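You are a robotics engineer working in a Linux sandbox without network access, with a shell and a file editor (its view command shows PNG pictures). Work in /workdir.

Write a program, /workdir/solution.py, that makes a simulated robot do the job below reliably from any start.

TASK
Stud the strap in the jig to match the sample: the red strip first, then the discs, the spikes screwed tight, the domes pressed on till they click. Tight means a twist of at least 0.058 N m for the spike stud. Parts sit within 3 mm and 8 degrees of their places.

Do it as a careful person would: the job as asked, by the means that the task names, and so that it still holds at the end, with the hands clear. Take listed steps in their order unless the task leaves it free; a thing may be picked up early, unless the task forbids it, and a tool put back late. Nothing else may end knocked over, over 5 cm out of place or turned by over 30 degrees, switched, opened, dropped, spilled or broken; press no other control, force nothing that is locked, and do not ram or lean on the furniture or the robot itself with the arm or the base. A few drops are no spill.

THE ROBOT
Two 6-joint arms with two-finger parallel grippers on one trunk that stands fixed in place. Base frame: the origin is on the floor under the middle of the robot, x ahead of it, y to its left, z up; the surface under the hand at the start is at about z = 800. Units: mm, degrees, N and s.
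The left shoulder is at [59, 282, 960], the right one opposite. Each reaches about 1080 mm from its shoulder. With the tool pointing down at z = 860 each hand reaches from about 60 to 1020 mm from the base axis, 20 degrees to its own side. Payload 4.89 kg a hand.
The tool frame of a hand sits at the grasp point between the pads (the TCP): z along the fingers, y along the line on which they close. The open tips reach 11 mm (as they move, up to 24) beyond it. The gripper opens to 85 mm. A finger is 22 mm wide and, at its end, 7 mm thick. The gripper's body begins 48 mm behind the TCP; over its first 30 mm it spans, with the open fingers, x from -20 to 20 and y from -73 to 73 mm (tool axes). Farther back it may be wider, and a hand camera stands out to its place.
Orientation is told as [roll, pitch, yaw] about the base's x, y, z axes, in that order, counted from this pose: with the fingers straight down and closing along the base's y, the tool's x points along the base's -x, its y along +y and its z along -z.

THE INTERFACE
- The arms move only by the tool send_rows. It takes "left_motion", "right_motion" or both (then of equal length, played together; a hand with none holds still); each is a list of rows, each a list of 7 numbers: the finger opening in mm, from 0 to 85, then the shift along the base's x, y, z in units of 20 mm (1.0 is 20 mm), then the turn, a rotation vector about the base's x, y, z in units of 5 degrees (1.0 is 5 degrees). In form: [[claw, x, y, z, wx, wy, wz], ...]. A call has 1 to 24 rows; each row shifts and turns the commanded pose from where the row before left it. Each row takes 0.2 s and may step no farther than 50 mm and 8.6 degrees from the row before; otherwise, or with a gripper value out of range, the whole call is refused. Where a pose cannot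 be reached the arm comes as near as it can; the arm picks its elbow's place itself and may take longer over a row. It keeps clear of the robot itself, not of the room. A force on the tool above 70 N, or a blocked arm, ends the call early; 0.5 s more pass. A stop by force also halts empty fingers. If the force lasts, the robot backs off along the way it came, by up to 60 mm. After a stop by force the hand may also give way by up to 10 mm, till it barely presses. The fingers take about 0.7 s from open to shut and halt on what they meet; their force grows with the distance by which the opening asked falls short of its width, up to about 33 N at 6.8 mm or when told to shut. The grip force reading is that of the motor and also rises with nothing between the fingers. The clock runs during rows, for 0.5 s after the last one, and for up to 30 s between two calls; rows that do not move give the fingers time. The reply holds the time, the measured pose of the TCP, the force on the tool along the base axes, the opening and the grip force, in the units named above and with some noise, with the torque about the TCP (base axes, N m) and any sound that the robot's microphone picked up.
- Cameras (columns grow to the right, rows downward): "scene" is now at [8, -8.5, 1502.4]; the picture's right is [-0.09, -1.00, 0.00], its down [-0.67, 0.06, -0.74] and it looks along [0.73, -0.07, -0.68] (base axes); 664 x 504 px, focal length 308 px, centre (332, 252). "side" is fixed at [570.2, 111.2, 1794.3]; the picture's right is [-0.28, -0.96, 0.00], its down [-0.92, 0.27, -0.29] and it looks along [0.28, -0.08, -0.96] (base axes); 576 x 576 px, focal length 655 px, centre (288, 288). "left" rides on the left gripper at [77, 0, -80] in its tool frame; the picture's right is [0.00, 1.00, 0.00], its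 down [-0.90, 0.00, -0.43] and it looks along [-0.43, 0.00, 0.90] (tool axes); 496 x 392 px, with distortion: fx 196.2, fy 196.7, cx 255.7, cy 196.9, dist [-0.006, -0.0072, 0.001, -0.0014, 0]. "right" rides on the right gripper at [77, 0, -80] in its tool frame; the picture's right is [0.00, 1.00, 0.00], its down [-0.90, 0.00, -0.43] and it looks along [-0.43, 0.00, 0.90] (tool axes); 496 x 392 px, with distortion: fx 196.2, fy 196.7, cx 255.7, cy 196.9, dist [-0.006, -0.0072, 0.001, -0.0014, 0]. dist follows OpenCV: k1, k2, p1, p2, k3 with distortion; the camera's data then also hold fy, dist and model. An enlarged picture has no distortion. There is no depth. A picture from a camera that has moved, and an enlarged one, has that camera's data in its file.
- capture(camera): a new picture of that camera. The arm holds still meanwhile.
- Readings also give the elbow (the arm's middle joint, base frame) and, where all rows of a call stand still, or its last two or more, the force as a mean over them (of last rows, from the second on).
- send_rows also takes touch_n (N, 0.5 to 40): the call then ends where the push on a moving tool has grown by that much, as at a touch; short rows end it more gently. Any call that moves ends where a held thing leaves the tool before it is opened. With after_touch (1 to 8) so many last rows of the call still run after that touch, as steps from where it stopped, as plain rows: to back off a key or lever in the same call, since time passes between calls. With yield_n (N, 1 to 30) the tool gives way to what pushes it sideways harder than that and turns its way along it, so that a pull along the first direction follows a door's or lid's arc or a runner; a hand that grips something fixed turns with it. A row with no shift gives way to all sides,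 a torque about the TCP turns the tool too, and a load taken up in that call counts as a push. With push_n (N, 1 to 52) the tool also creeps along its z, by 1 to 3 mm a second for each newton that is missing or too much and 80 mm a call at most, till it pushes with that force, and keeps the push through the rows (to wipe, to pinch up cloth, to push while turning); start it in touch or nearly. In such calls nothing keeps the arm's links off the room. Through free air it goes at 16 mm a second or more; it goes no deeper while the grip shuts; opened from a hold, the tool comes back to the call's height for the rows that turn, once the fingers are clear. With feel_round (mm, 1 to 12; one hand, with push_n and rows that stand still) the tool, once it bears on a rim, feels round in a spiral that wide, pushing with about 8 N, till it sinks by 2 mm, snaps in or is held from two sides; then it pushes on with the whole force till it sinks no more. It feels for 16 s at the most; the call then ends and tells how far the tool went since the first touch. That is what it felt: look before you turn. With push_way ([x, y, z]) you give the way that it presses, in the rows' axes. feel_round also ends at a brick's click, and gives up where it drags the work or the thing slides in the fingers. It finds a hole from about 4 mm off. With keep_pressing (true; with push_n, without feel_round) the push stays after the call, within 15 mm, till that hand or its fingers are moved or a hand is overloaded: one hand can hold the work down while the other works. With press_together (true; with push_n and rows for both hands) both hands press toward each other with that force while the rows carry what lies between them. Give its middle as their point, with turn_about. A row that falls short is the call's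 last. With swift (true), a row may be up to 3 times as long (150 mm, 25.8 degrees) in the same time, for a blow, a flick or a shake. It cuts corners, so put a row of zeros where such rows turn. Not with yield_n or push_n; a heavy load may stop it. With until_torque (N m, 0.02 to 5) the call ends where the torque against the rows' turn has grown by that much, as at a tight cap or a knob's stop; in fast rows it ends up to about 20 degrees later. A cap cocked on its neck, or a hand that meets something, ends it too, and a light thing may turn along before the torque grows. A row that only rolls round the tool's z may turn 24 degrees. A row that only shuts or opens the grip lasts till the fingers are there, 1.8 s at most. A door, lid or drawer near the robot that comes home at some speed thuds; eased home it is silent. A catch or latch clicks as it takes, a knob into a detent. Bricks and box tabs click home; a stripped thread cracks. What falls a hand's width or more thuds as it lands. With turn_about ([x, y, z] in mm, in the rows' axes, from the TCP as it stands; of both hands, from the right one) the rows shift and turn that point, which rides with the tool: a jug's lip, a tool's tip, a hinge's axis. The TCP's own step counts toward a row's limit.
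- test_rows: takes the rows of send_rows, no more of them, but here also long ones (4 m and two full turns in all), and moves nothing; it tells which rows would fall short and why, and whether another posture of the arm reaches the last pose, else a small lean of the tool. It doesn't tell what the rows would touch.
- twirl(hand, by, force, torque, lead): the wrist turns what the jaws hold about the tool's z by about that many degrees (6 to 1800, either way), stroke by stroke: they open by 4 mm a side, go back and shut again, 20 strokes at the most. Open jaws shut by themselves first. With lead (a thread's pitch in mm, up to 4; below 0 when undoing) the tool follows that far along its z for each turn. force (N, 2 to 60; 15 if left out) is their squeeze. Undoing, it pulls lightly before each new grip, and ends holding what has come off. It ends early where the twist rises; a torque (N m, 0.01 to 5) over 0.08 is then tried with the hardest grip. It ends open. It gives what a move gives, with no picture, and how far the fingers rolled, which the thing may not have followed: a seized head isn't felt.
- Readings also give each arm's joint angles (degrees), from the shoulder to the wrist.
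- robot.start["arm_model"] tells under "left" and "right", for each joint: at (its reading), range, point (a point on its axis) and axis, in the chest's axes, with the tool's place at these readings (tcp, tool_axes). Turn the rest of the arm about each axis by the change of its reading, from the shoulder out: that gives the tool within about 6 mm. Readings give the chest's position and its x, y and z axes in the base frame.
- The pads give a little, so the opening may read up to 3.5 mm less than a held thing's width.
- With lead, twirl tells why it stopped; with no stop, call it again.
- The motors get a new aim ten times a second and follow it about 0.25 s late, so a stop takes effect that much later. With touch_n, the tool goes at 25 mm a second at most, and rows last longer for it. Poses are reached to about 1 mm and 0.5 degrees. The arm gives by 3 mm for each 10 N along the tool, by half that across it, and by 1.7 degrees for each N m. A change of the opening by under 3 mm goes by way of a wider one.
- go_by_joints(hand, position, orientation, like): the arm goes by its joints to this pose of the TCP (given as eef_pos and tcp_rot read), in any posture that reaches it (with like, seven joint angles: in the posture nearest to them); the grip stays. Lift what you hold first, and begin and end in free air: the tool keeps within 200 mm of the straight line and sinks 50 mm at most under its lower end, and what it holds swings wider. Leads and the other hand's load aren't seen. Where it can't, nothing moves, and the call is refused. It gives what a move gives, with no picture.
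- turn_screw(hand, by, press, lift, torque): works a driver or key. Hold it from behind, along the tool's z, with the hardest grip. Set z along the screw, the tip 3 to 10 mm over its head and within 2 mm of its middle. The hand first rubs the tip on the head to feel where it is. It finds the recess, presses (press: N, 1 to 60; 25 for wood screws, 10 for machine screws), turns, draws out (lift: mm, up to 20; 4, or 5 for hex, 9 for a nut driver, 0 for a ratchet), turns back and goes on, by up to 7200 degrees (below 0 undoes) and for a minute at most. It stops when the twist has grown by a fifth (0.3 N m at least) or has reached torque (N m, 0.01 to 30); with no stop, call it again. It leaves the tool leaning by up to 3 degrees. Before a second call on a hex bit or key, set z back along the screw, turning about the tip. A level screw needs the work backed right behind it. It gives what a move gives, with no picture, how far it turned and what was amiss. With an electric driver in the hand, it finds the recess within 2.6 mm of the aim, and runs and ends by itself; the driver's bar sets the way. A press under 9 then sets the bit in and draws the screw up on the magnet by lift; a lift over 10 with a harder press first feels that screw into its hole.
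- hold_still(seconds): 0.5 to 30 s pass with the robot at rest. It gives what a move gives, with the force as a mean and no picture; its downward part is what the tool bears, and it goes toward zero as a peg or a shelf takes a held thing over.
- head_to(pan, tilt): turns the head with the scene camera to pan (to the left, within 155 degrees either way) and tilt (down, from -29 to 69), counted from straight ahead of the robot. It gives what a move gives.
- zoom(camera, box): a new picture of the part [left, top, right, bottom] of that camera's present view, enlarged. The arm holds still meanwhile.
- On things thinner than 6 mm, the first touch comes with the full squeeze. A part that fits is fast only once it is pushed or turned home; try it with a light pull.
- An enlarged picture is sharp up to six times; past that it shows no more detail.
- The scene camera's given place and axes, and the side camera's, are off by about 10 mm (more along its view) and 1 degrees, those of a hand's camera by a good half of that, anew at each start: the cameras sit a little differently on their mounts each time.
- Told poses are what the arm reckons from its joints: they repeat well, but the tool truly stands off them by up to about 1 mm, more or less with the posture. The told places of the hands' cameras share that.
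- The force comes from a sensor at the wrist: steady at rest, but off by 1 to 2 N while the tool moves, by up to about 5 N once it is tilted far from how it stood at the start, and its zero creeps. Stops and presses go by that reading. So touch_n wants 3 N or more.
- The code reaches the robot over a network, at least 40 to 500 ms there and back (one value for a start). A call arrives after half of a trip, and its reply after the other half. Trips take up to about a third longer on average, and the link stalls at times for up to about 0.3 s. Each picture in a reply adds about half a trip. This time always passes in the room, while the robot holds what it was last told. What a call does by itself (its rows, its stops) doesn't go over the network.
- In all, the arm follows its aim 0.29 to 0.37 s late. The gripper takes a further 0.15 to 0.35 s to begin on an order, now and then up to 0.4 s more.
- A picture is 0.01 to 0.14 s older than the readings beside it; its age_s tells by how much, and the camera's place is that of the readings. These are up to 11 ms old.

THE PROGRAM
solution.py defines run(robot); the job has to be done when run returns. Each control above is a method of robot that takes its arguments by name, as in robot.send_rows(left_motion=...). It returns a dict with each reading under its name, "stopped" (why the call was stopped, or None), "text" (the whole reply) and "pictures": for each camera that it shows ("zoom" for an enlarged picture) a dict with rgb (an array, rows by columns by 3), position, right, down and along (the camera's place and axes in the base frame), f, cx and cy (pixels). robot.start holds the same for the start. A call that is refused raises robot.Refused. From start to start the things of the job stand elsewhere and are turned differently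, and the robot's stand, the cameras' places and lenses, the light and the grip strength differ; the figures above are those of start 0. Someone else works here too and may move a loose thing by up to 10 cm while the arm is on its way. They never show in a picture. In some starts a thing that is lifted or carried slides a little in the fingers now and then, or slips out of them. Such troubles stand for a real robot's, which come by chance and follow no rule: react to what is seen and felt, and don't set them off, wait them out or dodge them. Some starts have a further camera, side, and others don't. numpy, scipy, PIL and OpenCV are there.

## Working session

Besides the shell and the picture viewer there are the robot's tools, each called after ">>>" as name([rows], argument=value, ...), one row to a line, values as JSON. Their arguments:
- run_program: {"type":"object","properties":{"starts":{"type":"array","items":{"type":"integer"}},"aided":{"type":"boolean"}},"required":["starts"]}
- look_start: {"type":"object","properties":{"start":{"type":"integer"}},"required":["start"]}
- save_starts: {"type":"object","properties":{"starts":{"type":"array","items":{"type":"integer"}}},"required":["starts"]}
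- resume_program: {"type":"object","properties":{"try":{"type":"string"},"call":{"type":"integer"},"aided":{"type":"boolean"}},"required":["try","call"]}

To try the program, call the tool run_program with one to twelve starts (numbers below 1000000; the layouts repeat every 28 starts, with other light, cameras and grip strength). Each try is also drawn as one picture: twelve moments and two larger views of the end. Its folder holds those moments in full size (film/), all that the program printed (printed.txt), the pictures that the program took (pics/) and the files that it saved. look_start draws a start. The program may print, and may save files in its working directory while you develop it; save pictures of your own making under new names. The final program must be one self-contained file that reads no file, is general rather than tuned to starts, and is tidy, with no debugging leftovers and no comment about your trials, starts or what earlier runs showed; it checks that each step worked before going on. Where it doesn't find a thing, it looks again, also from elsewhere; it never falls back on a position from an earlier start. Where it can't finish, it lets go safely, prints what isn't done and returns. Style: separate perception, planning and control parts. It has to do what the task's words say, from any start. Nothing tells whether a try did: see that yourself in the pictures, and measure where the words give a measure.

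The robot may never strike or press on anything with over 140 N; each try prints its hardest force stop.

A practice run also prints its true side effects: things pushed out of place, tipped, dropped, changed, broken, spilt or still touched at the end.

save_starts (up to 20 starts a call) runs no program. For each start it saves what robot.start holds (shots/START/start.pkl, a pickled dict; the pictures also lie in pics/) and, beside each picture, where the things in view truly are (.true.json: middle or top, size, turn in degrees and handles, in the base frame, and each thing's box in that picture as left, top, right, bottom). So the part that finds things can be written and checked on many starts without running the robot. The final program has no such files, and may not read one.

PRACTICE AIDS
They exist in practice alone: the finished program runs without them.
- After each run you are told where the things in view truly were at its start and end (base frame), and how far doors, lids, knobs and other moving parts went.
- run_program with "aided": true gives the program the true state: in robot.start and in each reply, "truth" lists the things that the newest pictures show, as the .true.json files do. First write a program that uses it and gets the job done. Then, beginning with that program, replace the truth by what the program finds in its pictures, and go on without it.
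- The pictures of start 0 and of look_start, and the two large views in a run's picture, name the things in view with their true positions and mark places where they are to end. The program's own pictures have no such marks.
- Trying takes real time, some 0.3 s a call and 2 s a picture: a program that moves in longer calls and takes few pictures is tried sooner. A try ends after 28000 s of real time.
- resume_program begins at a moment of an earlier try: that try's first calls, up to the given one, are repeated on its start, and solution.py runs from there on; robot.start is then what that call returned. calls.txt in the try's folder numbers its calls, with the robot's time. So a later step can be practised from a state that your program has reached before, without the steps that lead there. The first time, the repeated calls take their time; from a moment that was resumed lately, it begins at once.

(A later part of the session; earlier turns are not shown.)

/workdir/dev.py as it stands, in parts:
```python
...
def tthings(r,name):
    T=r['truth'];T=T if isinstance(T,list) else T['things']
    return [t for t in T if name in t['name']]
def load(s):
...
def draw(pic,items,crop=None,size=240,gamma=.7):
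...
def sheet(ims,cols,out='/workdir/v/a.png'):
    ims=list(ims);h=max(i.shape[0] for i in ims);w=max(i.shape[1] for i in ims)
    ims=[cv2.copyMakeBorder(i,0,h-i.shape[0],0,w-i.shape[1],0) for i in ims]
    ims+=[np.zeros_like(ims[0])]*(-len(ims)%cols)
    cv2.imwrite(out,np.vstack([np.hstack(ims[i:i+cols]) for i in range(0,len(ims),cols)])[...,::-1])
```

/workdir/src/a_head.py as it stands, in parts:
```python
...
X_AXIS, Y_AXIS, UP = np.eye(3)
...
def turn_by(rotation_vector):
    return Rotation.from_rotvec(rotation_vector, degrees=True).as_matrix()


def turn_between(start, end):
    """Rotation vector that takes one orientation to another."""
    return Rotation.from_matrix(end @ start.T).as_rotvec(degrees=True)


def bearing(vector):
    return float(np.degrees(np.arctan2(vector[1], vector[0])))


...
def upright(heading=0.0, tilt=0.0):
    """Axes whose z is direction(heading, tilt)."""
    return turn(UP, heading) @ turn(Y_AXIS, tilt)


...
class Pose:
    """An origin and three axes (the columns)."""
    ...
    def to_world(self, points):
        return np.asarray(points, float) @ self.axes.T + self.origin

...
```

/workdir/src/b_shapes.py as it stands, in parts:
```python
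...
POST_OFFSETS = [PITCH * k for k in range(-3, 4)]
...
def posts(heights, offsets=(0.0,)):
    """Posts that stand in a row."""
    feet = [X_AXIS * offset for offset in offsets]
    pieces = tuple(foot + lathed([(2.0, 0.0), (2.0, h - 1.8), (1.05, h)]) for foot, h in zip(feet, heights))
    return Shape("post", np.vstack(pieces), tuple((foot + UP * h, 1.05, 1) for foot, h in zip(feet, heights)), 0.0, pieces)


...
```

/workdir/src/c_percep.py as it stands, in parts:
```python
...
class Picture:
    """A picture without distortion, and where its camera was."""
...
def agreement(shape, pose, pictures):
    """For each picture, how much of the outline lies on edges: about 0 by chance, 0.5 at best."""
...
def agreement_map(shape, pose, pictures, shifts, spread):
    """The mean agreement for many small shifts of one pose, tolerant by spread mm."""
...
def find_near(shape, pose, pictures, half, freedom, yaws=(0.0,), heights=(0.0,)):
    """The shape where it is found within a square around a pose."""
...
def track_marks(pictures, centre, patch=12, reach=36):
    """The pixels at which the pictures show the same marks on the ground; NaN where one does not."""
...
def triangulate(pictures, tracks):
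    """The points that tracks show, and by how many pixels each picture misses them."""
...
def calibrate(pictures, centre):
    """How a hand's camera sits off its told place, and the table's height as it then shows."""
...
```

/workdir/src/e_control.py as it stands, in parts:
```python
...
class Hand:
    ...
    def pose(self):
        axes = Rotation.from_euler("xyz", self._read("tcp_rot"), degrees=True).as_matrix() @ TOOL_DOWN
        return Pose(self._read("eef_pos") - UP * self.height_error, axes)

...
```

```bash
cd /workdir && head -c 14000 runs/017_start8/printed.txt; ls runs/017_start8
```

```text
[  28|  39|c18] cal right [ 4.92 -3.51 -5.33] [ 0.6   0.53 -0.3 ] board [836.35  56.35 808.84]
[  35|  52|c28]    read_sample 0.37 [ 0.82 -0.4   0.69]
[  35|  52|c28] sample [834.53  61.12 808.84] [('brass', 'spike', 0.42), ('', 'dome', 0.38), ('teal', 'spike', 0.35), ('', 'dome', 0.41), ('teal', 'spike', 0.36), ('', 'dome', 0.39), ('brass', 'spike', 0.39)]
[  40|  62|c37]    locate_row 0.34 [ 0.02 -0.44  0.27]
[  40|  62|c37] row right [834.56  60.69 813.11] -89.81
[  50|  75|c41] felt right [834.56  60.69 808.37] herr 0.00 [ 4.92 -3.84 -4.66]
[  50|  75|c41] search ['disc'] [230.   2.   8.] 1
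[  60|  90|c53]   close right guess disc 0.46 t2 [260.  39.] -> disc teal 0.33 at [260.1  39.4  10.5] tilt 3 err [-0.2  0.7 -0.1] true tilt 0
[  65|  98|c59]   close right guess disc 0.43 t5 [200. -36.] -> disc teal 0.43 at [200.  -35.5  10.2] tilt 1 err [-0.2  0.6 -0.5] true tilt 0
[  70| 105|c65]   close right guess disc 0.40 t1 [200.  39.] -> disc brass 0.40 at [200.1  39.4  10.1] tilt 0 err [-0.4  0.7 -0.5] true tilt 0
[  75| 113|c71]   close right guess disc 0.31 t4 [260. -36.] -> disc brass 0.31 at [260.1 -35.9  10. ] tilt 0 err [-0.5  0.5 -0.6] true tilt 0
[  97| 143|c86] cal left [ 0.46 -0.21  5.47] [ 0.21  0.38 -0.65] board [834.56  60.69 808.37]
[ 103| 153|c95]    locate_row 0.32 [ 0.38 -0.82 -0.39]
[ 103| 153|c95] row left [834.93  59.87 811.98] -89.79
[ 110| 164|c99] felt left [834.93  59.87 808.37] herr 0.30 [0.46 0.09 4.85]
[ 110| 164|c99] search ['spike', 'dome'] [-250.  -30.    0.] 9
[ 123| 185|c111]   close left guess spike 0.35 t1 [-273.  -34.] -> spike 0.42 at [-273.4  -33.6   13.9] tilt 0 err [-0.7  0.1  0.3] true tilt 0
[ 128| 193|c117]   close left guess spike 0.24 t83 [-259.  -34.] -> spike 0.39 at [-273.   -33.7   13.6] tilt 0 err [-0.8 -0.3 -0. ] true tilt 0
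[ 132| 201|c123]   close left guess spike 0.18 t90 [-252.  -27.] -> None
[ 137| 209|c129]   close left guess spike 0.18 t100 [-203.  -36.] -> None
[ 150| 227|c141]   close left guess dome 0.40 t1 [-328.    3.] -> dome 0.51 at [-327.3    3.3   -1.3] tilt 0 err [-1.   0.2  0. ] true tilt 0
[ 155| 234|c147]   close left guess dome 0.22 t90 [-393.  -72.] -> None
[ 160| 242|c153]   close left guess spike 0.20 t109 [-316.  -60.] -> None
[ 165| 249|c159]   close left guess spike 0.20 t98 [-370.  -30.] -> None
[ 170| 256|c165]   close left guess spike 0.18 t91 [-310.   -6.] -> None
[ 175| 263|c171]   close left guess spike 0.18 t89 [-310.  -34.] -> None
[ 182| 272|c177]   close left guess spike 0.18 t96 [-373.  -82.] -> None
[ 187| 280|c183]   close left guess spike 0.18 t107 [-325.   15.] -> dome 0.48 at [-327.2    3.5   -1.7] tilt 0 err [-0.8  0.1 -0.3] true tilt 0
[ 200| 298|c195]   close left guess dome 0.50 t2 [-198. -107.] -> dome 0.48 at [-197.6 -106.9    7.8] tilt 1 err [-0.7  0.   0.2] true tilt 0
[ 204| 305|c201]   close left guess spike 0.34 t89 [-240. -143.] -> spike 0.35 at [-239.8 -143.    -2.5] tilt 93 err [-1.   0.1 -0.2] true tilt 92
[ 209| 312|c207]   close left guess spike 0.27 t91 [-212. -197.] -> None
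[ 214| 319|c213]   close left guess spike 0.18 t94 [-248. -114.] -> None
[ 220| 326|c219]   close left guess spike 0.18 t107 [-291. -114.] -> None
[ 224| 333|c225]   close left guess spike 0.18 t94 [-259. -114.] -> None
[ 229| 341|c231]   close left guess spike 0.17 t99 [-220. -119.] -> None
[ 242| 360|c243]   close left guess spike 0.23 t89 [-251.  124.] -> None
[ 247| 366|c249]   close left guess spike 0.20 t88 [-212.  124.] -> None
[ 252| 373|c255]   close left guess spike 0.20 t92 [-265.  124.] -> None
[ 257| 381|c261]   close left guess spike 0.18 t91 [-229.  124.] -> None
[ 262| 387|c267]   close left guess spike 0.18 t98 [-202.  124.] -> None
[ 266| 394|c273]   close left guess spike 0.18 t107 [-263.  111.] -> None
[ 273| 402|c279]   close left guess spike 0.18 t88 [-195.  111.] -> None
[ 278| 409|c285]   close left guess spike 0.18 t107 [-240.  111.] -> None
[ 290| 427|c297]   close left guess dome 0.44 t1 [-165.   27.] -> dome 0.43 at [-165.    27.1    7.5] tilt 1 err [-0.6 -0.  -0.2] true tilt 0
[ 295| 436|c303]   close left guess spike 0.36 t0 [-174.  -29.] -> spike 0.35 at [-174.3  -29.    13.7] tilt 1 err [-0.7  0.1  0.1] true tilt 0
[ 301| 443|c309]   close left guess spike 0.27 t95 [-91. -79.] -> None
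[ 306| 450|c315]   close left guess spike 0.26 t89 [-161.  -30.] -> spike 0.39 at [-174.   -29.1   13.6] tilt 0 err [-0.8 -0.3  0. ] true tilt 0
[ 311| 457|c321]   close left guess spike 0.22 t107 [-110.  -42.] -> None
[ 316| 465|c327]   close left guess spike 0.22 t103 [-155.   19.] -> dome 0.50 at [-165.1   27.     7.5] tilt 1 err [-0.7  0.1 -0.1] true tilt 0
[ 321| 473|c333]   close left guess dome 0.22 t96 [-149.  -22.] -> None
[ 326| 481|c339]   close left guess spike 0.22 t89 [-137.  -53.] -> None
[ 330| 488|c345]   close left guess spike 0.22 t92 [-125.  -52.] -> None
[ 335| 495|c351]   close left guess spike 0.17 t92 [-142.   14.] -> None
[ 348| 514|c363]   close left guess spike 0.21 t93 [-422. -145.] -> None
[ 354| 522|c369]   close left guess spike 0.20 t87 [-325. -150.] -> None
[ 358| 529|c375]   close left guess spike 0.17 t93 [-365. -142.] -> None
[ 363| 536|c381]   close left guess spike 0.17 t94 [-410. -137.] -> None
[ 376| 557|c393]   close left guess spike 0.25 t106 [ -88. -101.] -> None
[ 381| 566|c399]   close left guess spike 0.22 t99 [-178. -114.] -> None
[ 386| 574|c405]   close left guess spike 0.21 t82 [-118. -118.] -> None
[ 391| 582|c411]   close left guess spike 0.20 t85 [ -98. -118.] -> None
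[ 396| 590|c417]   close left guess spike 0.19 t103 [-138. -114.] -> None
[ 400| 600|c423]   close left guess spike 0.19 t102 [-108. -126.] -> None
[ 414| 622|c435]   close left guess spike 0.38 t0 [-386.   82.] -> spike 0.37 at [-386.2   81.6    5.4] tilt 1 err [-0.9  0.4 -0.3] true tilt 0
[ 414| 622|c435] search ['strip'] [-250.  -30.    0.] 9
[ 424| 640|c446]    locate_row 0.31 [ 0.04  0.37 -0.34]
[ 424| 640|c446] row left [834.98  60.23 812.02] -89.86
[ 429| 652|c455]   close left guess strip 0.49 t0 [ 3. 77.] -> strip 0.56 at [ 0.6 79.8  9.2] tilt 0 err [-0.2 -0.2 -0.4] true tilt 0
[ 429| 652|c455] take left strip lean 10 head -90 x 7.2 hold 2.9
[ 438| 664|c461]   load 0.54 d [-0.36 -0.51  0.21] [-0.   0.2 -0.2] true (array([0. , 0.2, 1.3]), 0, 90.0) g30.0/35 F[ 0.7  0.3 -0.4]
[ 440| 667|c462]   taken g30.0/35 F[ 0.8  0.2 -0.9] [ 7.57  0.   20.43]
[ 442| 672|c464]   load 0.37 d [-0.78 -0.37  0.11] [-1.7  0.1  0.3] true (array([-0.2,  0.1,  0.9]), 0, 90.0) g30.0/35 F[ 0.9  0.  -0.4]
[ 447| 682|c467]   down at 0.0 off [0.13 0.31 3.79] [ 0.1 -0.1  0.1] lean 10.2 g30.0/35 F[0.9 0.  0.4]
[ 447| 682|c467]   fast True
[ 454| 694|c476]   inspect strip 0.40 at [-0.4  0.   5. ] tilt 0 err [-0.  -0.3 -0.6] true tilt 0 off [ 0.01  0.42 -0.5 ] tilt 0.3
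[ 468| 711|c483]   close right guess disc 0.31 t0 [260. -36.] -> disc brass 0.33 at [259.6 -35.9  10.1] tilt 1 err [-0.3  0.6 -0.5] true tilt 0
[ 468| 711|c483] take right disc lean -0 head 0 x -0.0 hold 2.8
[ 476| 721|c488]   load 0.40 d [0.85 0.54 0.01] [-0.6  1.8  0.1] true (array([ 0.3, -0.4,  0.3]), 1, -90.0) g24.0/35 F[0.  0.  0.3]
[ 477| 723|c489]   taken g24.0/34 F[ 0.4  0.3 -0.7] [-0.07  0.   22.11]
[ 482| 733|c495]    locate_post 0.36 [-0.67  0.33 -0.24]
[ 482| 733|c495]   post shift [-0.67  0.33] strap [835.0, 60.0, 817.0] board [834.31  60.57]
[ 485| 738|c497]   load 0.41 d [0.71 0.9  0.01] [-0.9  1.3  0.2] true (array([-0.5,  0.6,  0.7]), 1, -75.0) g24.0/35 F[ 0.2 -0.1 -0.5]
[ 489| 746|c499]   down at 102.0 off [ 0.11 -0.13  2.12] [-0.  -0.2  0.2] lean 0.8 g24.0/35 F[0.1 0.  0.7]
[ 489| 746|c499]   fast True
[ 496| 756|c506]   inspect disc 0.24 at [101.2  -0.2   8.7] tilt 4 err [-0.7  0.4 -0.9] true tilt 0 off [-0.39  0.77 -0.26] tilt 4.3
[ 503| 766|c512]   close right guess disc 0.33 t3 [260.  40.] -> disc teal 0.28 at [259.8  39.9  11.1] tilt 5 err [-0.2  0.9  0.4] true tilt 0
[ 503| 766|c512] take right disc lean -0 head -60 x -0.0 hold 3.0
[ 509| 773|c517]   load 0.36 d [1.16 0.04 0.01] [-0.4  1.5  0. ] true (array([ 0.2, -0.7, -0.7]), 1, -90.0) g24.0/34 F[ 0.  -0.4 -0.4]
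[ 511| 776|c518]   taken g24.0/34 F[ 0.1 -0.1 -1.1] [-0.05  0.   20.26]
[ 517| 787|c524]    locate_post 0.43 [ 0.39  0.08 -0.44]
[ 517| 787|c524]   post shift [0.39 0.08] strap [835.0, 60.0, 817.0] board [834.7   60.64]
[ 519| 792|c526]   load 0.36 d [0.79 0.43 0.02] [-0.6  1.6 -0. ] true (array([ 0.1,  0.5, -0.7]), 1, -15.0) g24.0/35 F[ 0.6  0.  -0.1]
[ 523| 799|c528]   down at 34.0 off [ 0.38 -0.08  3.97] [ 0.1 -0.  -0.2] lean 0.5 g24.0/35 F[ 0.1 -0.3  0.7]
[ 523| 799|c528]   fast True
[ 531| 809|c535]   inspect disc 0.33 at [33.9  0.2  8.6] tilt 1 err [-1.   0.8 -1. ] true tilt 0 off [ 0.25  0.13 -0.37] tilt 0.5
[ 546| 826|c542]   close left guess disc 0.43 t1 [200. -35.] -> disc teal 0.44 at [200.7 -35.5  10.4] tilt 1 err [-0.3 -0.1 -0.3] true tilt 0
[ 562| 845|c550]   close right guess disc 0.44 t1 [201. -35.] -> disc teal 0.42 at [199.8 -35.6  10.1] tilt 1 err [-0.4  0.8 -0.5] true tilt 0
[ 576| 861|c557]   close left guess disc 0.42 t1 [200. -36.] -> disc teal 0.47 at [200.5 -35.7  10.9] tilt 1 err [-0.5  0.1  0.3] true tilt 0
[ 593| 880|c565]   close right guess disc 0.47 t1 [200. -36.] -> disc teal 0.44 at [199.9 -35.3  10.2] tilt 1 err [-0.2  0.6 -0.5] true tilt 0
[ 607| 896|c572]   close left guess disc 0.44 t1 [200. -35.] -> disc teal 0.45 at [200.4 -35.7  10.9] tilt 1 err [-0.5  0.2  0.2] true tilt 0
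[ 622| 916|c580]   close right guess disc 0.45 t1 [200. -36.] -> disc teal 0.44 at [199.9 -35.5  10.1] tilt 1 err [-0.3  0.7 -0.5] true tilt 0
[ 636| 934|c587]   close left guess disc 0.44 t1 [200. -35.] -> disc teal 0.46 at [200.5 -35.7  10.6] tilt 1 err [-0.6  0.   0. ] true tilt 0
[ 651| 953|c595]   close right guess disc 0.46 t1 [201. -36.] -> disc teal 0.45 at [199.9 -35.5  10.2] tilt 1 err [-0.3  0.7 -0.5] true tilt 0
[ 665| 972|c602]   close left guess disc 0.45 t1 [200. -35.] -> disc teal 0.43 at [200.6 -35.6  10.3] tilt 1 err [-0.4 -0.1 -0.3] true tilt 0
[ 681| 992|c610]   close right guess disc 0.43 t1 [201. -36.] -> disc teal 0.44 at [199.9 -35.5  10.2] tilt 1 err [-0.3  0.6 -0.5] true tilt 0
[ 695|1011|c617]   close left guess disc 0.44 t1 [200. -35.] -> disc teal 0.42 at [200.6 -35.7  10.6] tilt 1 err [-0.5 -0.  -0.1] true tilt 0
[ 711|1031|c625]   close right guess disc 0.42 t1 [201. -36.] -> disc teal 0.40 at [199.8 -35.4  10.1] tilt 1 err [-0.2  0.7 -0.5] true tilt 0
[ 711|1032|c625] take right disc lean 5 head 6 x 4.8 hold 2.8
[ 718|1042|c630]   load 0.37 d [0.52 0.5  0.  ] [ 0.3  0.4 -0.1] true (array([ 0.3, -0. ,  0.1]), 0, -90.0) g23.5/35 F[ 0.4 -0.8  0.4]
[ 720|1047|c631]   taken g23.5/35 F[ 0.2 -0.1 -0.8] [ 4.75 -0.   21.35]
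[ 725|1060|c637]    locate_post 0.37 [ 0.18  0.21 -0.13]
[ 725|1060|c637]   post shift [0.18 0.21] strap [835.0, 60.0, 817.0] board [834.88  60.85]
[ 728|1066|c639]   load 0.35 d [1.08 0.73 0.01] [ 0.2  0.5 -0.1] true (array([ 0.1,  0.2, -0.2]), 1, -81.0) g23.5/34 F[-0.2 -0.2 -0.1]
[ 734|1077|c642]   down at -34.0 off [-0.48  0.12  3.34] [ 0.2 -0.2 -0. ] lean 5.3 g23.5/36 F[ 0.  -0.5  0.2]
[ 734|1077|c642]   fast True
[ 741|1088|c649]   inspect disc 0.35 at [-34.1  -0.3   8.7] tilt 1 err [-0.5  0.9 -0.9] true tilt 0 off [-0.26  0.08 -0.28] tilt 0.6
[ 746|1097|c655]   close right guess disc 0.40 t0 [200.  39.] -> disc brass 0.34 at [200.3  39.6  10.3] tilt 1 err [-0.1  0.7 -0.4] true tilt 0
[ 746|1097|c655] take right disc lean 15 head 4 x 7.1 hold 2.9
[ 753|1107|c660]   load 0.40 d [0.66 0.6  0.01] [-0.4  1.2  0.2] true (array([0.1, 0. , 0.2]), 1, -90.0) g24.0/35 F[-0.2 -0.1 -0.3]
[ 755|1110|c661]   taken g24.0/34 F[-0.2 -0.6 -0.9] [ 6.7  -0.   21.26]
[ 761|1122|c667]    locate_post 0.40 [ 0.23 -0.   -0.47]
[ 761|1122|c667]   post shift [ 0.23 -0.  ] strap [835.0, 60.0, 817.0] board [835.11  60.85]
[ 764|1128|c669]   load 0.38 d [0.43 0.75 0.01] [-0.6  1.2  0.3] true (array([0.2, 0.3, 0.6]), 1, -64.0) g24.0/34 F[ 0.1 -0.7 -0.8]
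[ 768|1137|c671]   down at -102.0 off [-0.41  0.1   3.97] [ 0.1 -0.   0.2] lean 14.7 g24.0/35 F[-0.4 -0.5  0.8]
[ 768|1137|c671]   fast True
[ 776|1151|c678]   inspect disc 0.29 at [-101.6   -0.6    8.7] tilt 2 err [ 0.2  0.5 -0.9] true tilt 0 off [-0.65 -0.44 -0.29] tilt 2.2
gave up: enough
not done: spike, dome, spike, dome, spike, dome, spike
[ 782|1157|c680] end 309 pictures
calls.txt
film
film.png
pics
printed.txt
rec.pkl
solution.py
```

```bash
cd /workdir && cat runs/017_start3/printed.txt | cut -c1-220; ls runs/017_start3/pics | head -80 | tr '\n' ' '
```

```text
[  30|  40|c18] cal left [4.41 3.65 4.08] [-0.3  -0.03  0.05] board [620.35 128.35 809.01]
[  38|  54|c28]    read_sample 0.35 [-0.62  0.45  0.16]
[  38|  54|c28] sample [614.06  88.6  809.01] [('brass', 'spike', 0.37), ('', 'dome', 0.43), ('teal', 'spike', 0.38), ('', 'dome', 0.43), ('teal', 'spike', 0.41), ('', 'dome', 0.44), ('brass', 'spike', 0.45)]
[  45|  65|c37]    locate_row 0.32 [-0.02  0.73 -0.56]
[  45|  65|c37] row left [614.04  89.32 812.45] 89.86
[  54|  77|c41] felt left [614.04  89.32 808.63] herr 0.00 [4.4  3.72 3.92]
[  54|  77|c41] search ['disc'] [230.   3.   8.] 1
[  66|  95|c53]   close left guess disc 0.49 t7 [260.  40.] -> disc teal 0.39 at [259.6  40.4  10.6] tilt 0 err [-0.7 -1.   0.3] true tilt 0
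[  72| 104|c59]   close left guess disc 0.40 t9 [200. -35.] -> disc teal 0.40 at [199.8 -34.8  10.5] tilt 1 err [-0.7 -1.   0.1] true tilt 0
[  78| 112|c65]   close left guess disc 0.35 t8 [260. -34.] -> disc brass 0.32 at [259.9 -34.4  11.2] tilt 6 err [-1.  -0.9  0.8] true tilt 0
[  83| 120|c71]   close left guess disc 0.30 t11 [200.  40.] -> disc brass 0.37 at [200.   40.5  11.1] tilt 5 err [-1.  -0.6  0.7] true tilt 0
[ 108| 149|c86] cal right [ 3.41 10.41  2.69] [-0.15  0.34 -0.03] board [614.04  89.32 808.63]
[ 114| 160|c95]    locate_row 0.14 [0.88 1.53 1.67]
setback: the posts could not be made out
[ 120| 170|c104]    locate_row 0.24 [0.64 0.7  3.34]
[ 120| 170|c104] row right [614.68  90.03 815.97] 89.95
setback: the strap was not felt where it was seen
[ 136| 196|c117]    locate_row 0.10 [0.47 0.47 1.06]
setback: the posts could not be made out
gave up: the posts could not be made out
not done: strip, disc, spike, dome, disc, spike, dome, disc, spike, dome, disc, spike
[ 142| 202|c118] end 61 pictures
000_left.json 000_left.png 000_right.json 000_right.png 000_scene.json 000_scene.png 000_side.json 000_side.png 005_scene.json 005_scene.png 008_zoom.json 008_zoom.png 010_zoom.json 010_zoom.png 013_zoom.json 013_zoom.png 015_zoom.json 015_zoom.png 018_zoom.json 018_zoom.png 020_zoom.json 020_zoom.png 023_zoom.json 023_zoom.png 025_zoom.json 025_zoom.png 028_zoom.json 028_zoom.png 029_zoom.json 029_zoom.png 030_zoom.json 030_zoom.png 032_zoom.json 032_zoom.png 033_zoom.json 033_zoom.png 034_zoom.json 034_zoom.png 037_zoom.json 037_zoom.png 038_zoom.json 038_zoom.png 040_zoom.json 040_zoom.png 041_zoom.json 041_zoom.png 043_zoom.json 043_zoom.png 044_zoom.json 044_zoom.png 052_zoom.json 052_zoom.png 054_zoom.json 054_zoom.png 057_zoom.json 057_zoom.png 059_zoom.json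 059_zoom.png 061_zoom.json 061_zoom.png 064_zoom.json 064_zoom.png 066_zoom.json 066_zoom.png 068_zoom.json 068_zoom.png 071_zoom.json 071_zoom.png 073_zoom.json 073_zoom.png 075_zoom.json 075_zoom.png 078_zoom.json 078_zoom.png 080_zoom.json 080_zoom.png 082_zoom.json 082_zoom.png 085_zoom.json 085_zoom.png 
```

```bash
cd /workdir && ls runs/017_start3/pics/*.png | wc -l; ls runs/017_start3/pics/*.png | xargs -n1 basename | tr '\n' ' '; echo; sed -n 1,130p runs/017_start3/calls.txt | cut -c1-100 | sed -n 1,30p; cat runs/017_start3/pics/008_zoom.json
```

```text
65
000_left.png 000_right.png 000_scene.png 000_side.png 005_scene.png 008_zoom.png 010_zoom.png 013_zoom.png 015_zoom.png 018_zoom.png 020_zoom.png 023_zoom.png 025_zoom.png 028_zoom.png 029_zoom.png 030_zoom.png 032_zoom.png 033_zoom.png 034_zoom.png 037_zoom.png 038_zoom.png 040_zoom.png 041_zoom.png 043_zoom.png 044_zoom.png 052_zoom.png 054_zoom.png 057_zoom.png 059_zoom.png 061_zoom.png 064_zoom.png 066_zoom.png 068_zoom.png 071_zoom.png 073_zoom.png 075_zoom.png 078_zoom.png 080_zoom.png 082_zoom.png 085_zoom.png 089_zoom.png 091_zoom.png 094_zoom.png 096_zoom.png 098_zoom.png 101_zoom.png 103_zoom.png 106_zoom.png 107_zoom.png 109_zoom.png 110_zoom.png 112_zoom.png 113_zoom.png 116_zoom.png 117_zoom.png 119_zoom.png 120_zoom.png 122_zoom.png 123_zoom.png 131_zoom.png 132_zoom.png 134_zoom.png 135_zoom.png 137_zoom.png 138_zoom.png 
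1 3.4 s send_rows
2 7.0 s send_rows
3 8.3 s head_to
4 8.4 s capture
5 13.7 s send_rows
6 13.9 s zoom
7 17.7 s send_rows
8 17.9 s zoom
9 20.0 s send_rows
10 20.2 s zoom
11 22.5 s send_rows
12 22.7 s zoom
13 25.1 s send_rows
14 25.2 s zoom
15 27.3 s send_rows
16 27.5 s zoom
17 30.5 s send_rows
18 30.7 s zoom
19 32.9 s send_rows
20 33.1 s zoom
21 35.7 s send_rows
22 35.9 s zoom
23 36.1 s zoom
24 36.4 s zoom
25 38.3 s send_rows
26 38.4 s zoom
27 38.7 s zoom
28 38.9 s zoom
29 41.2 s send_rows
30 41.4 s zoom
{"position": [474.2, 232.0, 1002.1], "right": [0.4053, 0.9142, -0.0037], "down": [0.827, -0.3648, 0.4279], "along": [0.3898, -0.1764, -0.9039], "f": 427.6, "cx": 244.0, "cy": 315.2, "age_s": 0.111}
```

```bash
cd /workdir && cat > t12.py <<'E'
from dev import *
import json
def rpic(run,n):
    d=json.load(open(f'runs/{run}/pics/{n:03d}_zoom.json'));d['rgb']=cv2.imread(f'runs/{run}/pics/{n:03d}_zoom.png')[...,::-1].copy()
    return Picture(d)
if __name__=='__main__':
    P=[rpic('017_start3',n) for n in (89,91,94,96,98,101,103)]
    sheet([p.rgb for p in P],4)
    print([p.rgb.shape for p in P])
E
python3 t12.py
```

```text
[(388, 496, 3), (388, 496, 3), (388, 496, 3), (388, 496, 3), (388, 496, 3), (388, 496, 3), (388, 496, 3)]
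```

View /workdir/v/a.png

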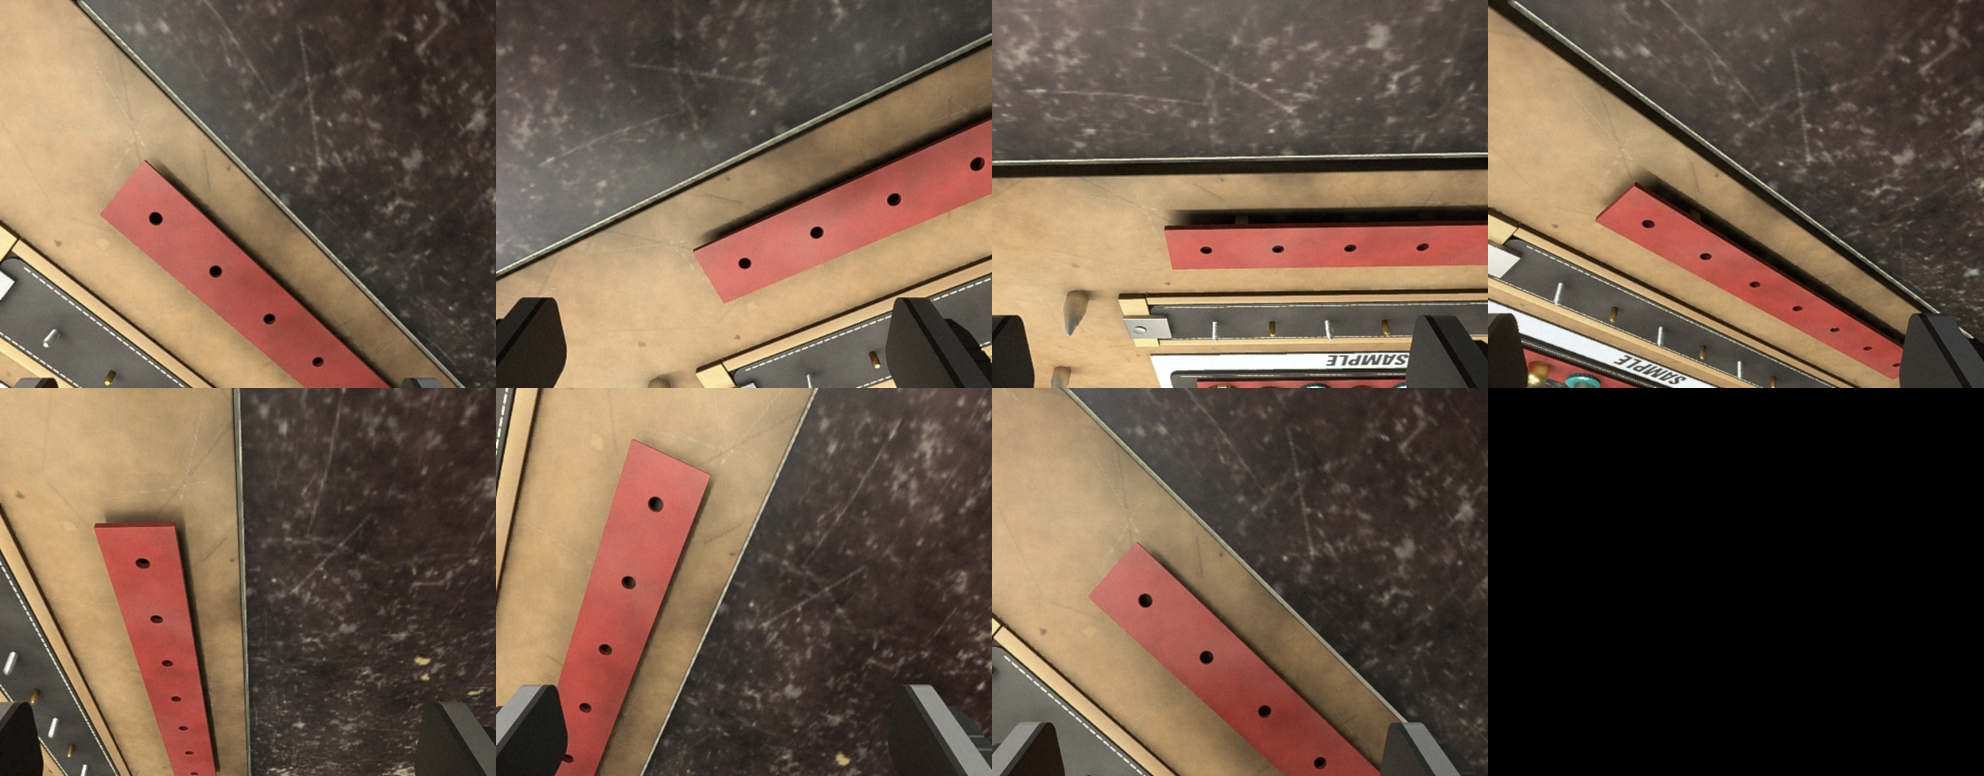

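```bash
cd /workdir && cat > t13.py <<'E'
from t12 import *
D=pickle.load(open('data/3.pkl','rb'));print(D['fix'])
board=Pose(np.array([614.04,89.32,808.63]),upright(89.86))
P=[rpic('017_start3',n) for n in (89,91,94,96,98,101,103)]
centre=board.to_world([-90,115,-4.])
print(centre)
tr=track_marks(P,centre);print(tr.shape,np.isfinite(tr[...,0]).sum(1))
m,t=calibrate(P,centre);print(m.origin,turn_between(np.eye(3),m.axes),t)
pts,res=triangulate(P,tr);r=np.linalg.norm(res,axis=-1);print(np.percentile(r.max(0),[10,25,50,75,90]),np.sort(pts[:,2]).round(1))
print([p.told.origin for p in P],[p.focal for p in P])
x=D['fix']['right']
for p in P:p.camera=p.told@Pose(x[:3],turn_by(x[3:]))
pts,res=triangulate(P,tr);r=np.linalg.norm(res,axis=-1);print(np.percentile(r.max(0),[10,25,50,75,90]),np.sort(pts[:,2]).round(1))
for k in range(7): print(k,np.median(res[k][np.isfinite(tr[k,:,0])],axis=0))
E
python3 t13.py
```

```text
{'left': array([ 4.54,  3.79,  3.59, -0.35, -0.09,  0.4 ]), 'right': array([ 3.64, 10.35,  4.23, -0.11,  0.35, -0.11])}
[498.82  -0.4  804.63]
(7, 132, 2) [132  70 100 130 129  13 129]
[ 3.41 10.4   2.68] [-0.15  0.34 -0.03] 800.7544172528651
[0.18 0.25 0.36 0.46 0.78] [800.6 800.6 800.6 800.6 800.6 800.6 800.6 800.7 800.7 800.7 800.7 800.7 800.7 800.7 800.7 800.7 800.7 800.7 800.7 800.7 800.7 800.7 800.7 800.7 800.7 800.7 800.7 800.7 800.7 800.7 800.7 800.7 800.7 800.7 800.7 800.7
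 800.7 800.7 800.7 800.7 800.7 800.7 800.7 800.7 800.7 800.7 800.7 800.7 800.7 800.7 800.7 800.7 800.7 800.7 800.7 800.7 800.7 800.8 800.8 800.8 800.8 800.8 800.8 800.8 800.8 800.8 800.8 800.8 800.8 800.8 800.8 800.8
 800.8 800.8 800.8 800.8 800.8 800.8 800.8 800.8 800.8 800.8 800.8 800.8 800.8 800.8 800.8 800.8 800.8 800.8 800.8 800.8 800.8 800.8 800.8 800.8 800.8 800.8 800.8 800.8 800.8 800.8 800.8 800.8 800.8 800.8 800.8 800.8
 800.8 800.8 800.8 800.9 800.9 800.9 800.9 800.9 802.9 806.2 809.7 809.7 809.8 809.8 809.8 809.9 809.9 810.1 814.4 820.8 820.9 820.9 820.9 821.3]
[array([ 474.3,  -24. , 1001.8]), array([440.8,  28.6, 982.6]), array([342.9,   3.7, 960. ]), array([ 386.3, -107.5,  960.2]), array([ 494.6, -155.1,  960.3]), array([525.2, -59.1, 983.4]), array([498.6,   0.5, 994.9])] [428.8, 420.2, 489.2, 489.2, 488.8, 421.9, 415.4]
[0.41 0.48 0.62 0.75 0.82] [800.3 800.3 800.3 800.3 800.4 800.4 800.4 800.4 800.4 800.4 800.4 800.4 800.4 800.4 800.5 800.5 800.5 800.5 800.5 800.5 800.5 800.5 800.5 800.5 800.5 800.5 800.5 800.5 800.6 800.6 800.6 800.6 800.6 800.6 800.6 800.6
 800.6 800.6 800.6 800.6 800.6 800.6 800.6 800.6 800.6 800.6 800.6 800.6 800.6 800.6 800.6 800.6 800.6 800.6 800.6 800.6 800.6 800.6 800.7 800.7 800.7 800.7 800.7 800.7 800.7 800.7 800.7 800.7 800.7 800.7 800.7 800.7
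 800.7 800.7 800.7 800.7 800.7 800.7 800.7 800.7 800.7 800.7 800.7 800.7 800.7 800.7 800.7 800.7 800.7 800.7 800.7 800.7 800.7 800.7 800.7 800.7 800.7 800.7 800.7 800.7 800.7 800.7 800.7 800.7 800.7 800.7 800.7 800.7
 800.8 800.8 800.8 800.8 800.8 800.8 800.8 800.8 802.8 806.1 809.5 809.7 809.7 809.7 809.8 809.8 809.8 809.9 814.2 820.7 820.7 820.7 820.8 821.2]
0 [-0.04 -0.38]
1 [ 0.32 -0.59]
2 [-0.26 -0.38]
3 [-0.05  0.17]
4 [-0.44  0.21]
5 [0.63 0.11]
6 [-0.07 -0.02]
```

```bash
cd /workdir && cat > t13.py <<'E'
from t12 import *
board=Pose(np.array([614.04,89.32,808.63]),upright(89.86))
me=Pose(np.array([3.41,10.4,2.68]),turn_by([-0.15,0.34,-0.03]))
P=[rpic('017_start3',n) for n in (106,107,109,110,112,113)]
for p in P:p.camera=p.told@me;print(p.told.origin,p.focal)
row=posts([12,9,12,9,12,9,12],POST_OFFSETS);strap=board@Pose(UP*4)
sheet([draw(p,[(row,strap)]) for p in P],3)
print(agreement(row,strap,P))
E
python3 t13.py
```

```text
[597.   11.8 967.3] 556.3
[596.9  11.8 967.4] 801.2
[546.9  47.3 967.8] 611.0
[546.9  47.3 967.8] 746.5
[536.6 107.2 968. ] 707.1
[536.6 107.1 968. ] 653.8
[-0.03  0.02  0.03  0.06  0.03  0.  ]
```

View /workdir/v/a.png

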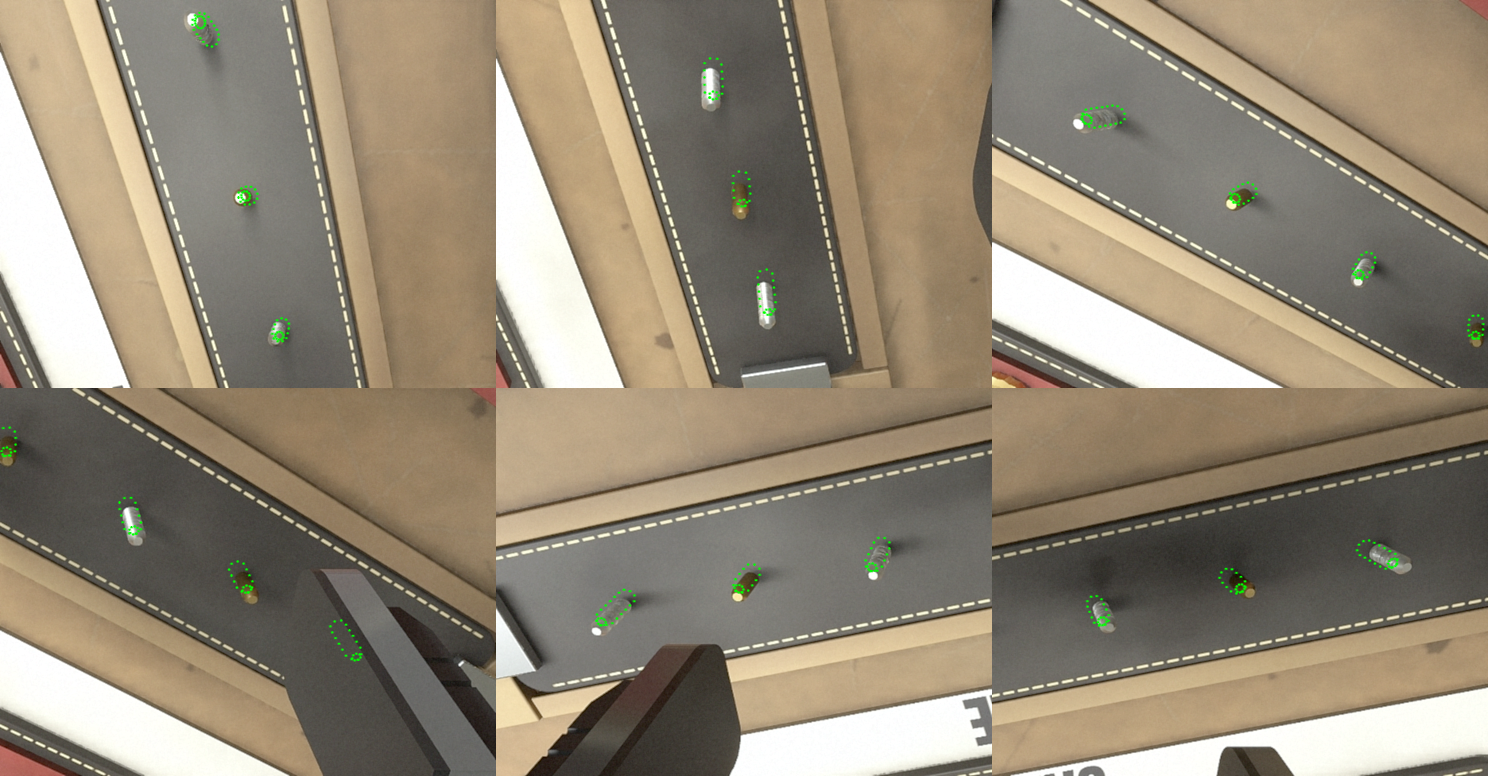

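```bash
cd /workdir && cat > t13.py <<'E'
from t12 import *
D=pickle.load(open('data/3.pkl','rb'))
board=Pose(np.array([614.04,89.32,808.63]),upright(89.86))
x=D['fix']['right']
P=[rpic('017_start3',n) for n in (106,107,109,110,112,113)]
row=posts([12,9,12,9,12,9,12],POST_OFFSETS);strap=board@Pose(UP*4)
for me in (Pose(np.array([3.41,10.4,2.68]),turn_by([-0.15,0.34,-0.03])),Pose(x[:3],turn_by(x[3:]))):
  for p in P:p.camera=p.told@me
  s=find_near(row, strap, P, 7, (2, 2, 3, 0.05, 0.3, 1), (-1.4, -0.7, 0, 0.7, 1.4), (-4,-3,-2,-1,0,1,2,3,4,5,6))
  print(s.score,s.pose.origin,bearing(s.pose.axes[:,0]),agreement(row,s.pose,P))
sheet([draw(p,[(row,s.pose)]) for p in P],3)
print([t for t in tthings(D['start'],'strap')])
print([t for t in tthings(D['start'],'post')][:3])
E
python3 t13.py; cat runs/017_start3/pics/10[67]_zoom.json; sed -n 84,120p runs/017_start3/calls.txt | tr '\n' ';'
```

```text
0.16463866581519446 [614.84  90.76 814.75] 89.88139101167943 [-0.01  0.3   0.08  0.26  0.03  0.32]
0.1383329847206672 [615.17  91.   813.26] 89.92269001997236 [0.04 0.12 0.11 0.23 0.04 0.29]
[{'name': 'waist strap', 'centre': [615.0, 90.0, 817.0], 'size': [280.0, 42.0, 16.0], 'yaw': -90.0, 'tilt': 0, 'foot_top_z': [809.0, 825.0]}]
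[]
{"position": [597.0, 11.8, 967.3], "right": [-0.9761, 0.2172, -0.0003], "down": [0.1959, 0.8808, 0.4311], "along": [0.0939, 0.4207, -0.9023], "f": 556.3, "cx": 322.5, "cy": 452.7, "age_s": 0.105}{"position": [596.9, 11.8, 967.4], "right": [-0.976, 0.2175, -0.0004], "down": [0.1961, 0.8808, 0.4311], "along": [0.0942, 0.4207, -0.9023], "f": 801.2, "cx": 204.0, "cy": -38.3, "age_s": 0.108}84 104.6 s zoom;85 107.5 s send_rows;86 107.7 s zoom;87 110.3 s send_rows;88 110.5 s zoom;89 110.8 s zoom;90 112.2 s send_rows;91 112.4 s zoom;92 112.6 s zoom;93 114.1 s send_rows;94 114.3 s zoom;95 114.5 s zoom;96 116.1 s send_rows;97 116.3 s zoom;98 116.6 s zoom;99 118.1 s send_rows;100 118.3 s zoom;101 118.5 s zoom;102 120.1 s send_rows;103 120.2 s zoom;104 120.5 s zoom;105 123.9 s send_rows;106 125.9 s send_rows;107 128.7 s send_rows;108 130.3 s send_rows;109 131.9 s send_rows;110 132.1 s zoom;111 132.4 s zoom;112 133.9 s send_rows;113 134.1 s zoom;114 134.3 s zoom;115 135.9 s send_rows;116 136.0 s zoom;117 136.3 s zoom;118 142.0 s send_rows;
```

View /workdir/v/a.png

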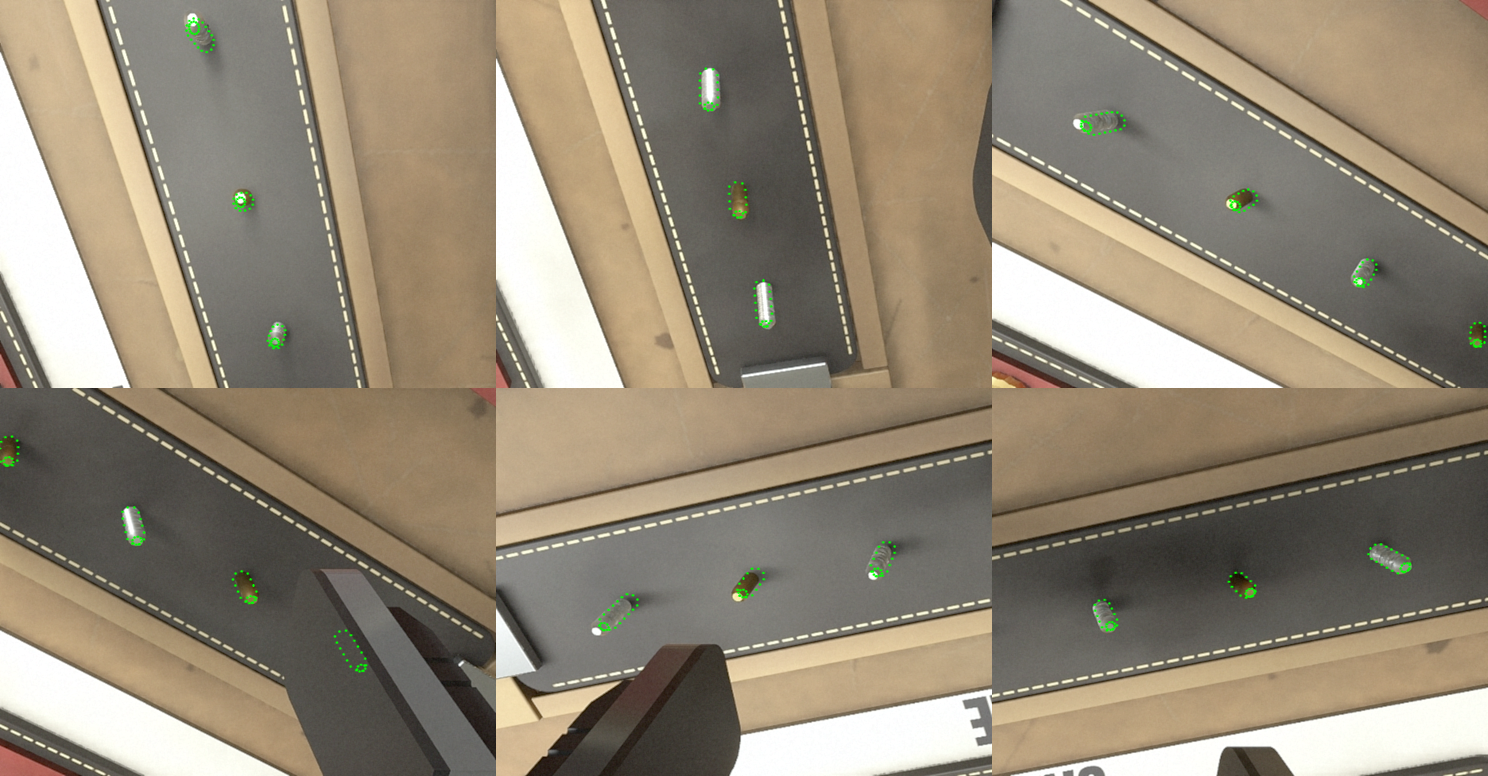

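```bash
cd /workdir && cat > t13.py <<'E'
from t12 import *
D=pickle.load(open('data/3.pkl','rb'))
x=D['fix']['right']
row=posts([12,9,12,9,12,9,12],POST_OFFSETS);strap=Pose(np.array([615,90,813.]),upright(90))
def offs(P,me):
  for p in P:
    p.camera=p.told@me
    best=[]
    sh=np.array([p.camera.axes@[a,b,0] for a in np.arange(-5,5.1,.2) for b in np.arange(-5,5.1,.2)])
    sc=agreement_map(row,strap,[p],sh,0.3);k=sc.argmax()
    print('%.2f'%sc[k],p.camera.axes.T@sh[k],sh[k],p.focal,p.centre,p.told.origin)
for ns in ((106,107,109,110,112,113),(116,117,119,120,122,123),(131,132,134,135,137,138)):
  offs([rpic('017_start3',n) for n in ns],Pose(np.array([3.41,10.4,2.68]),turn_by([-0.15,0.34,-0.03])));print()
offs([rpic('017_start3',n) for n in (37,38,40,41,43,44)],Pose(np.array([4.41,3.65,4.08]),turn_by([-0.3,-0.03,0.05])))
E
python3 t13.py; cat runs/017_start3/pics/000_right.json
```

```text
0.07 [-0.8 -2.   0. ] [ 0.39 -1.93 -0.87] 556.3 [322.  452.2] [597.   11.8 967.3]
0.10 [ 0.2  1.8 -0. ] [0.16 1.63 0.78] 801.2 [203.5 -38.8] [596.9  11.8 967.4]
0.09 [-0.8  0.4  0. ] [ 0.73 -0.48  0.17] 611.0 [501.5 341.1] [546.9  47.3 967.8]
0.10 [0.8 1.  0. ] [0.33 1.16 0.44] 746.5 [28.6 71.1] [546.9  47.3 967.8]
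0.09 [-1.2  1.   0. ] [ 0.62 -1.37  0.42] 707.1 [539.8 151.8] [536.6 107.2 968. ]
0.09 [1.6 0.6 0. ] [0.87 1.44 0.27] 653.8 [ -7.8 261.9] [536.6 107.1 968. ]

0.09 [-1.2  1.   0. ] [ 0.62 -1.37  0.42] 701.7 [540.2 149.6] [536.5 107.2 967. ]
0.09 [ 1.6  0.4 -0. ] [0.7  1.48 0.18] 649.2 [ -7.8 258.9] [536.5 107.2 967.1]
0.09 [-0.8  0.4 -0. ] [ 0.73 -0.48  0.17] 607.8 [499.5 339.7] [546.6  47.7 966.9]
0.09 [ 0.6  1.2 -0. ] [0.6  1.08 0.52] 739.8 [26.3 69.4] [546.6  47.7 966.9]
0.07 [-0.8 -2.  -0. ] [ 0.39 -1.94 -0.86] 552.9 [321.4 448.9] [596.8  12.1 967. ]
0.11 [0.  1.8 0. ] [0.35 1.59 0.77] 795.0 [201.9 -42.5] [596.7  12.1 967. ]

0.09 [-1.2  1.2 -0. ] [ 0.79 -1.41  0.51] 705.9 [539.1 147.2] [536.4 108.  967.3]
0.09 [1.6 0.6 0. ] [0.88 1.44 0.27] 653.2 [ -7.8 260.5] [536.5 107.9 967.3]
0.08 [-1.   0.6 -0. ] [ 0.99 -0.56  0.26] 608.8 [502.  340.5] [546.3  47.3 966.9]
0.09 [0.4 1.2 0. ] [0.7  0.91 0.53] 745.8 [28.7 72.4] [546.2  47.4 966.9]
0.08 [-0.4  0.  -0. ] [ 0.39 -0.09 -0.  ] 554.3 [323.8 449.9] [596.7  12.6 967.1]
0.10 [0.2 2.  0. ] [0.19 1.8  0.87] 799.6 [204.5 -40.5] [596.6  12.6 967.1]

0.12 [-1.2  0.   0. ] [-1.08 -0.52 -0.  ] 786.7 [387.4 -32.9] [579.9 157.8 969.3]
0.15 [-1.4  0.2 -0. ] [-1.18 -0.77  0.09] 557.0 [141.3 418.2] [580.2 158.5 969. ]
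0.13 [-1.  -0.8  0. ] [-1.01 -0.71 -0.34] 715.6 [527.7 110.5] [541.2 113.8 969.3]
0.16 [-1.8 -0.8  0. ] [-1.27 -1.47 -0.34] 630.9 [ -2.7 272.5] [541.3 113.8 969.2]
0.18 [-0.2 -1.4 -0. ] [-1.05 -0.74 -0.61] 620.6 [513.1 303. ] [544.9  55.2 969.4]
0.11 [-0.2 -1.4  0. ] [-1.05 -0.74 -0.61] 726.3 [ 9.9 79.7] [544.9  55.2 969.4]
{"position": [443.0, -201.4, 1230.1], "right": [0.0005, 1.0, -0.0017], "down": [0.9026, 0.0003, 0.4304], "along": [0.4304, -0.0017, -0.9026], "f": 196.2, "cx": 255.7, "cy": 196.9, "fy": 196.7, "dist": [-0.006, -0.0072, 0.001, -0.0014, 0], "model": "radial", "age_s": 0.106}
```

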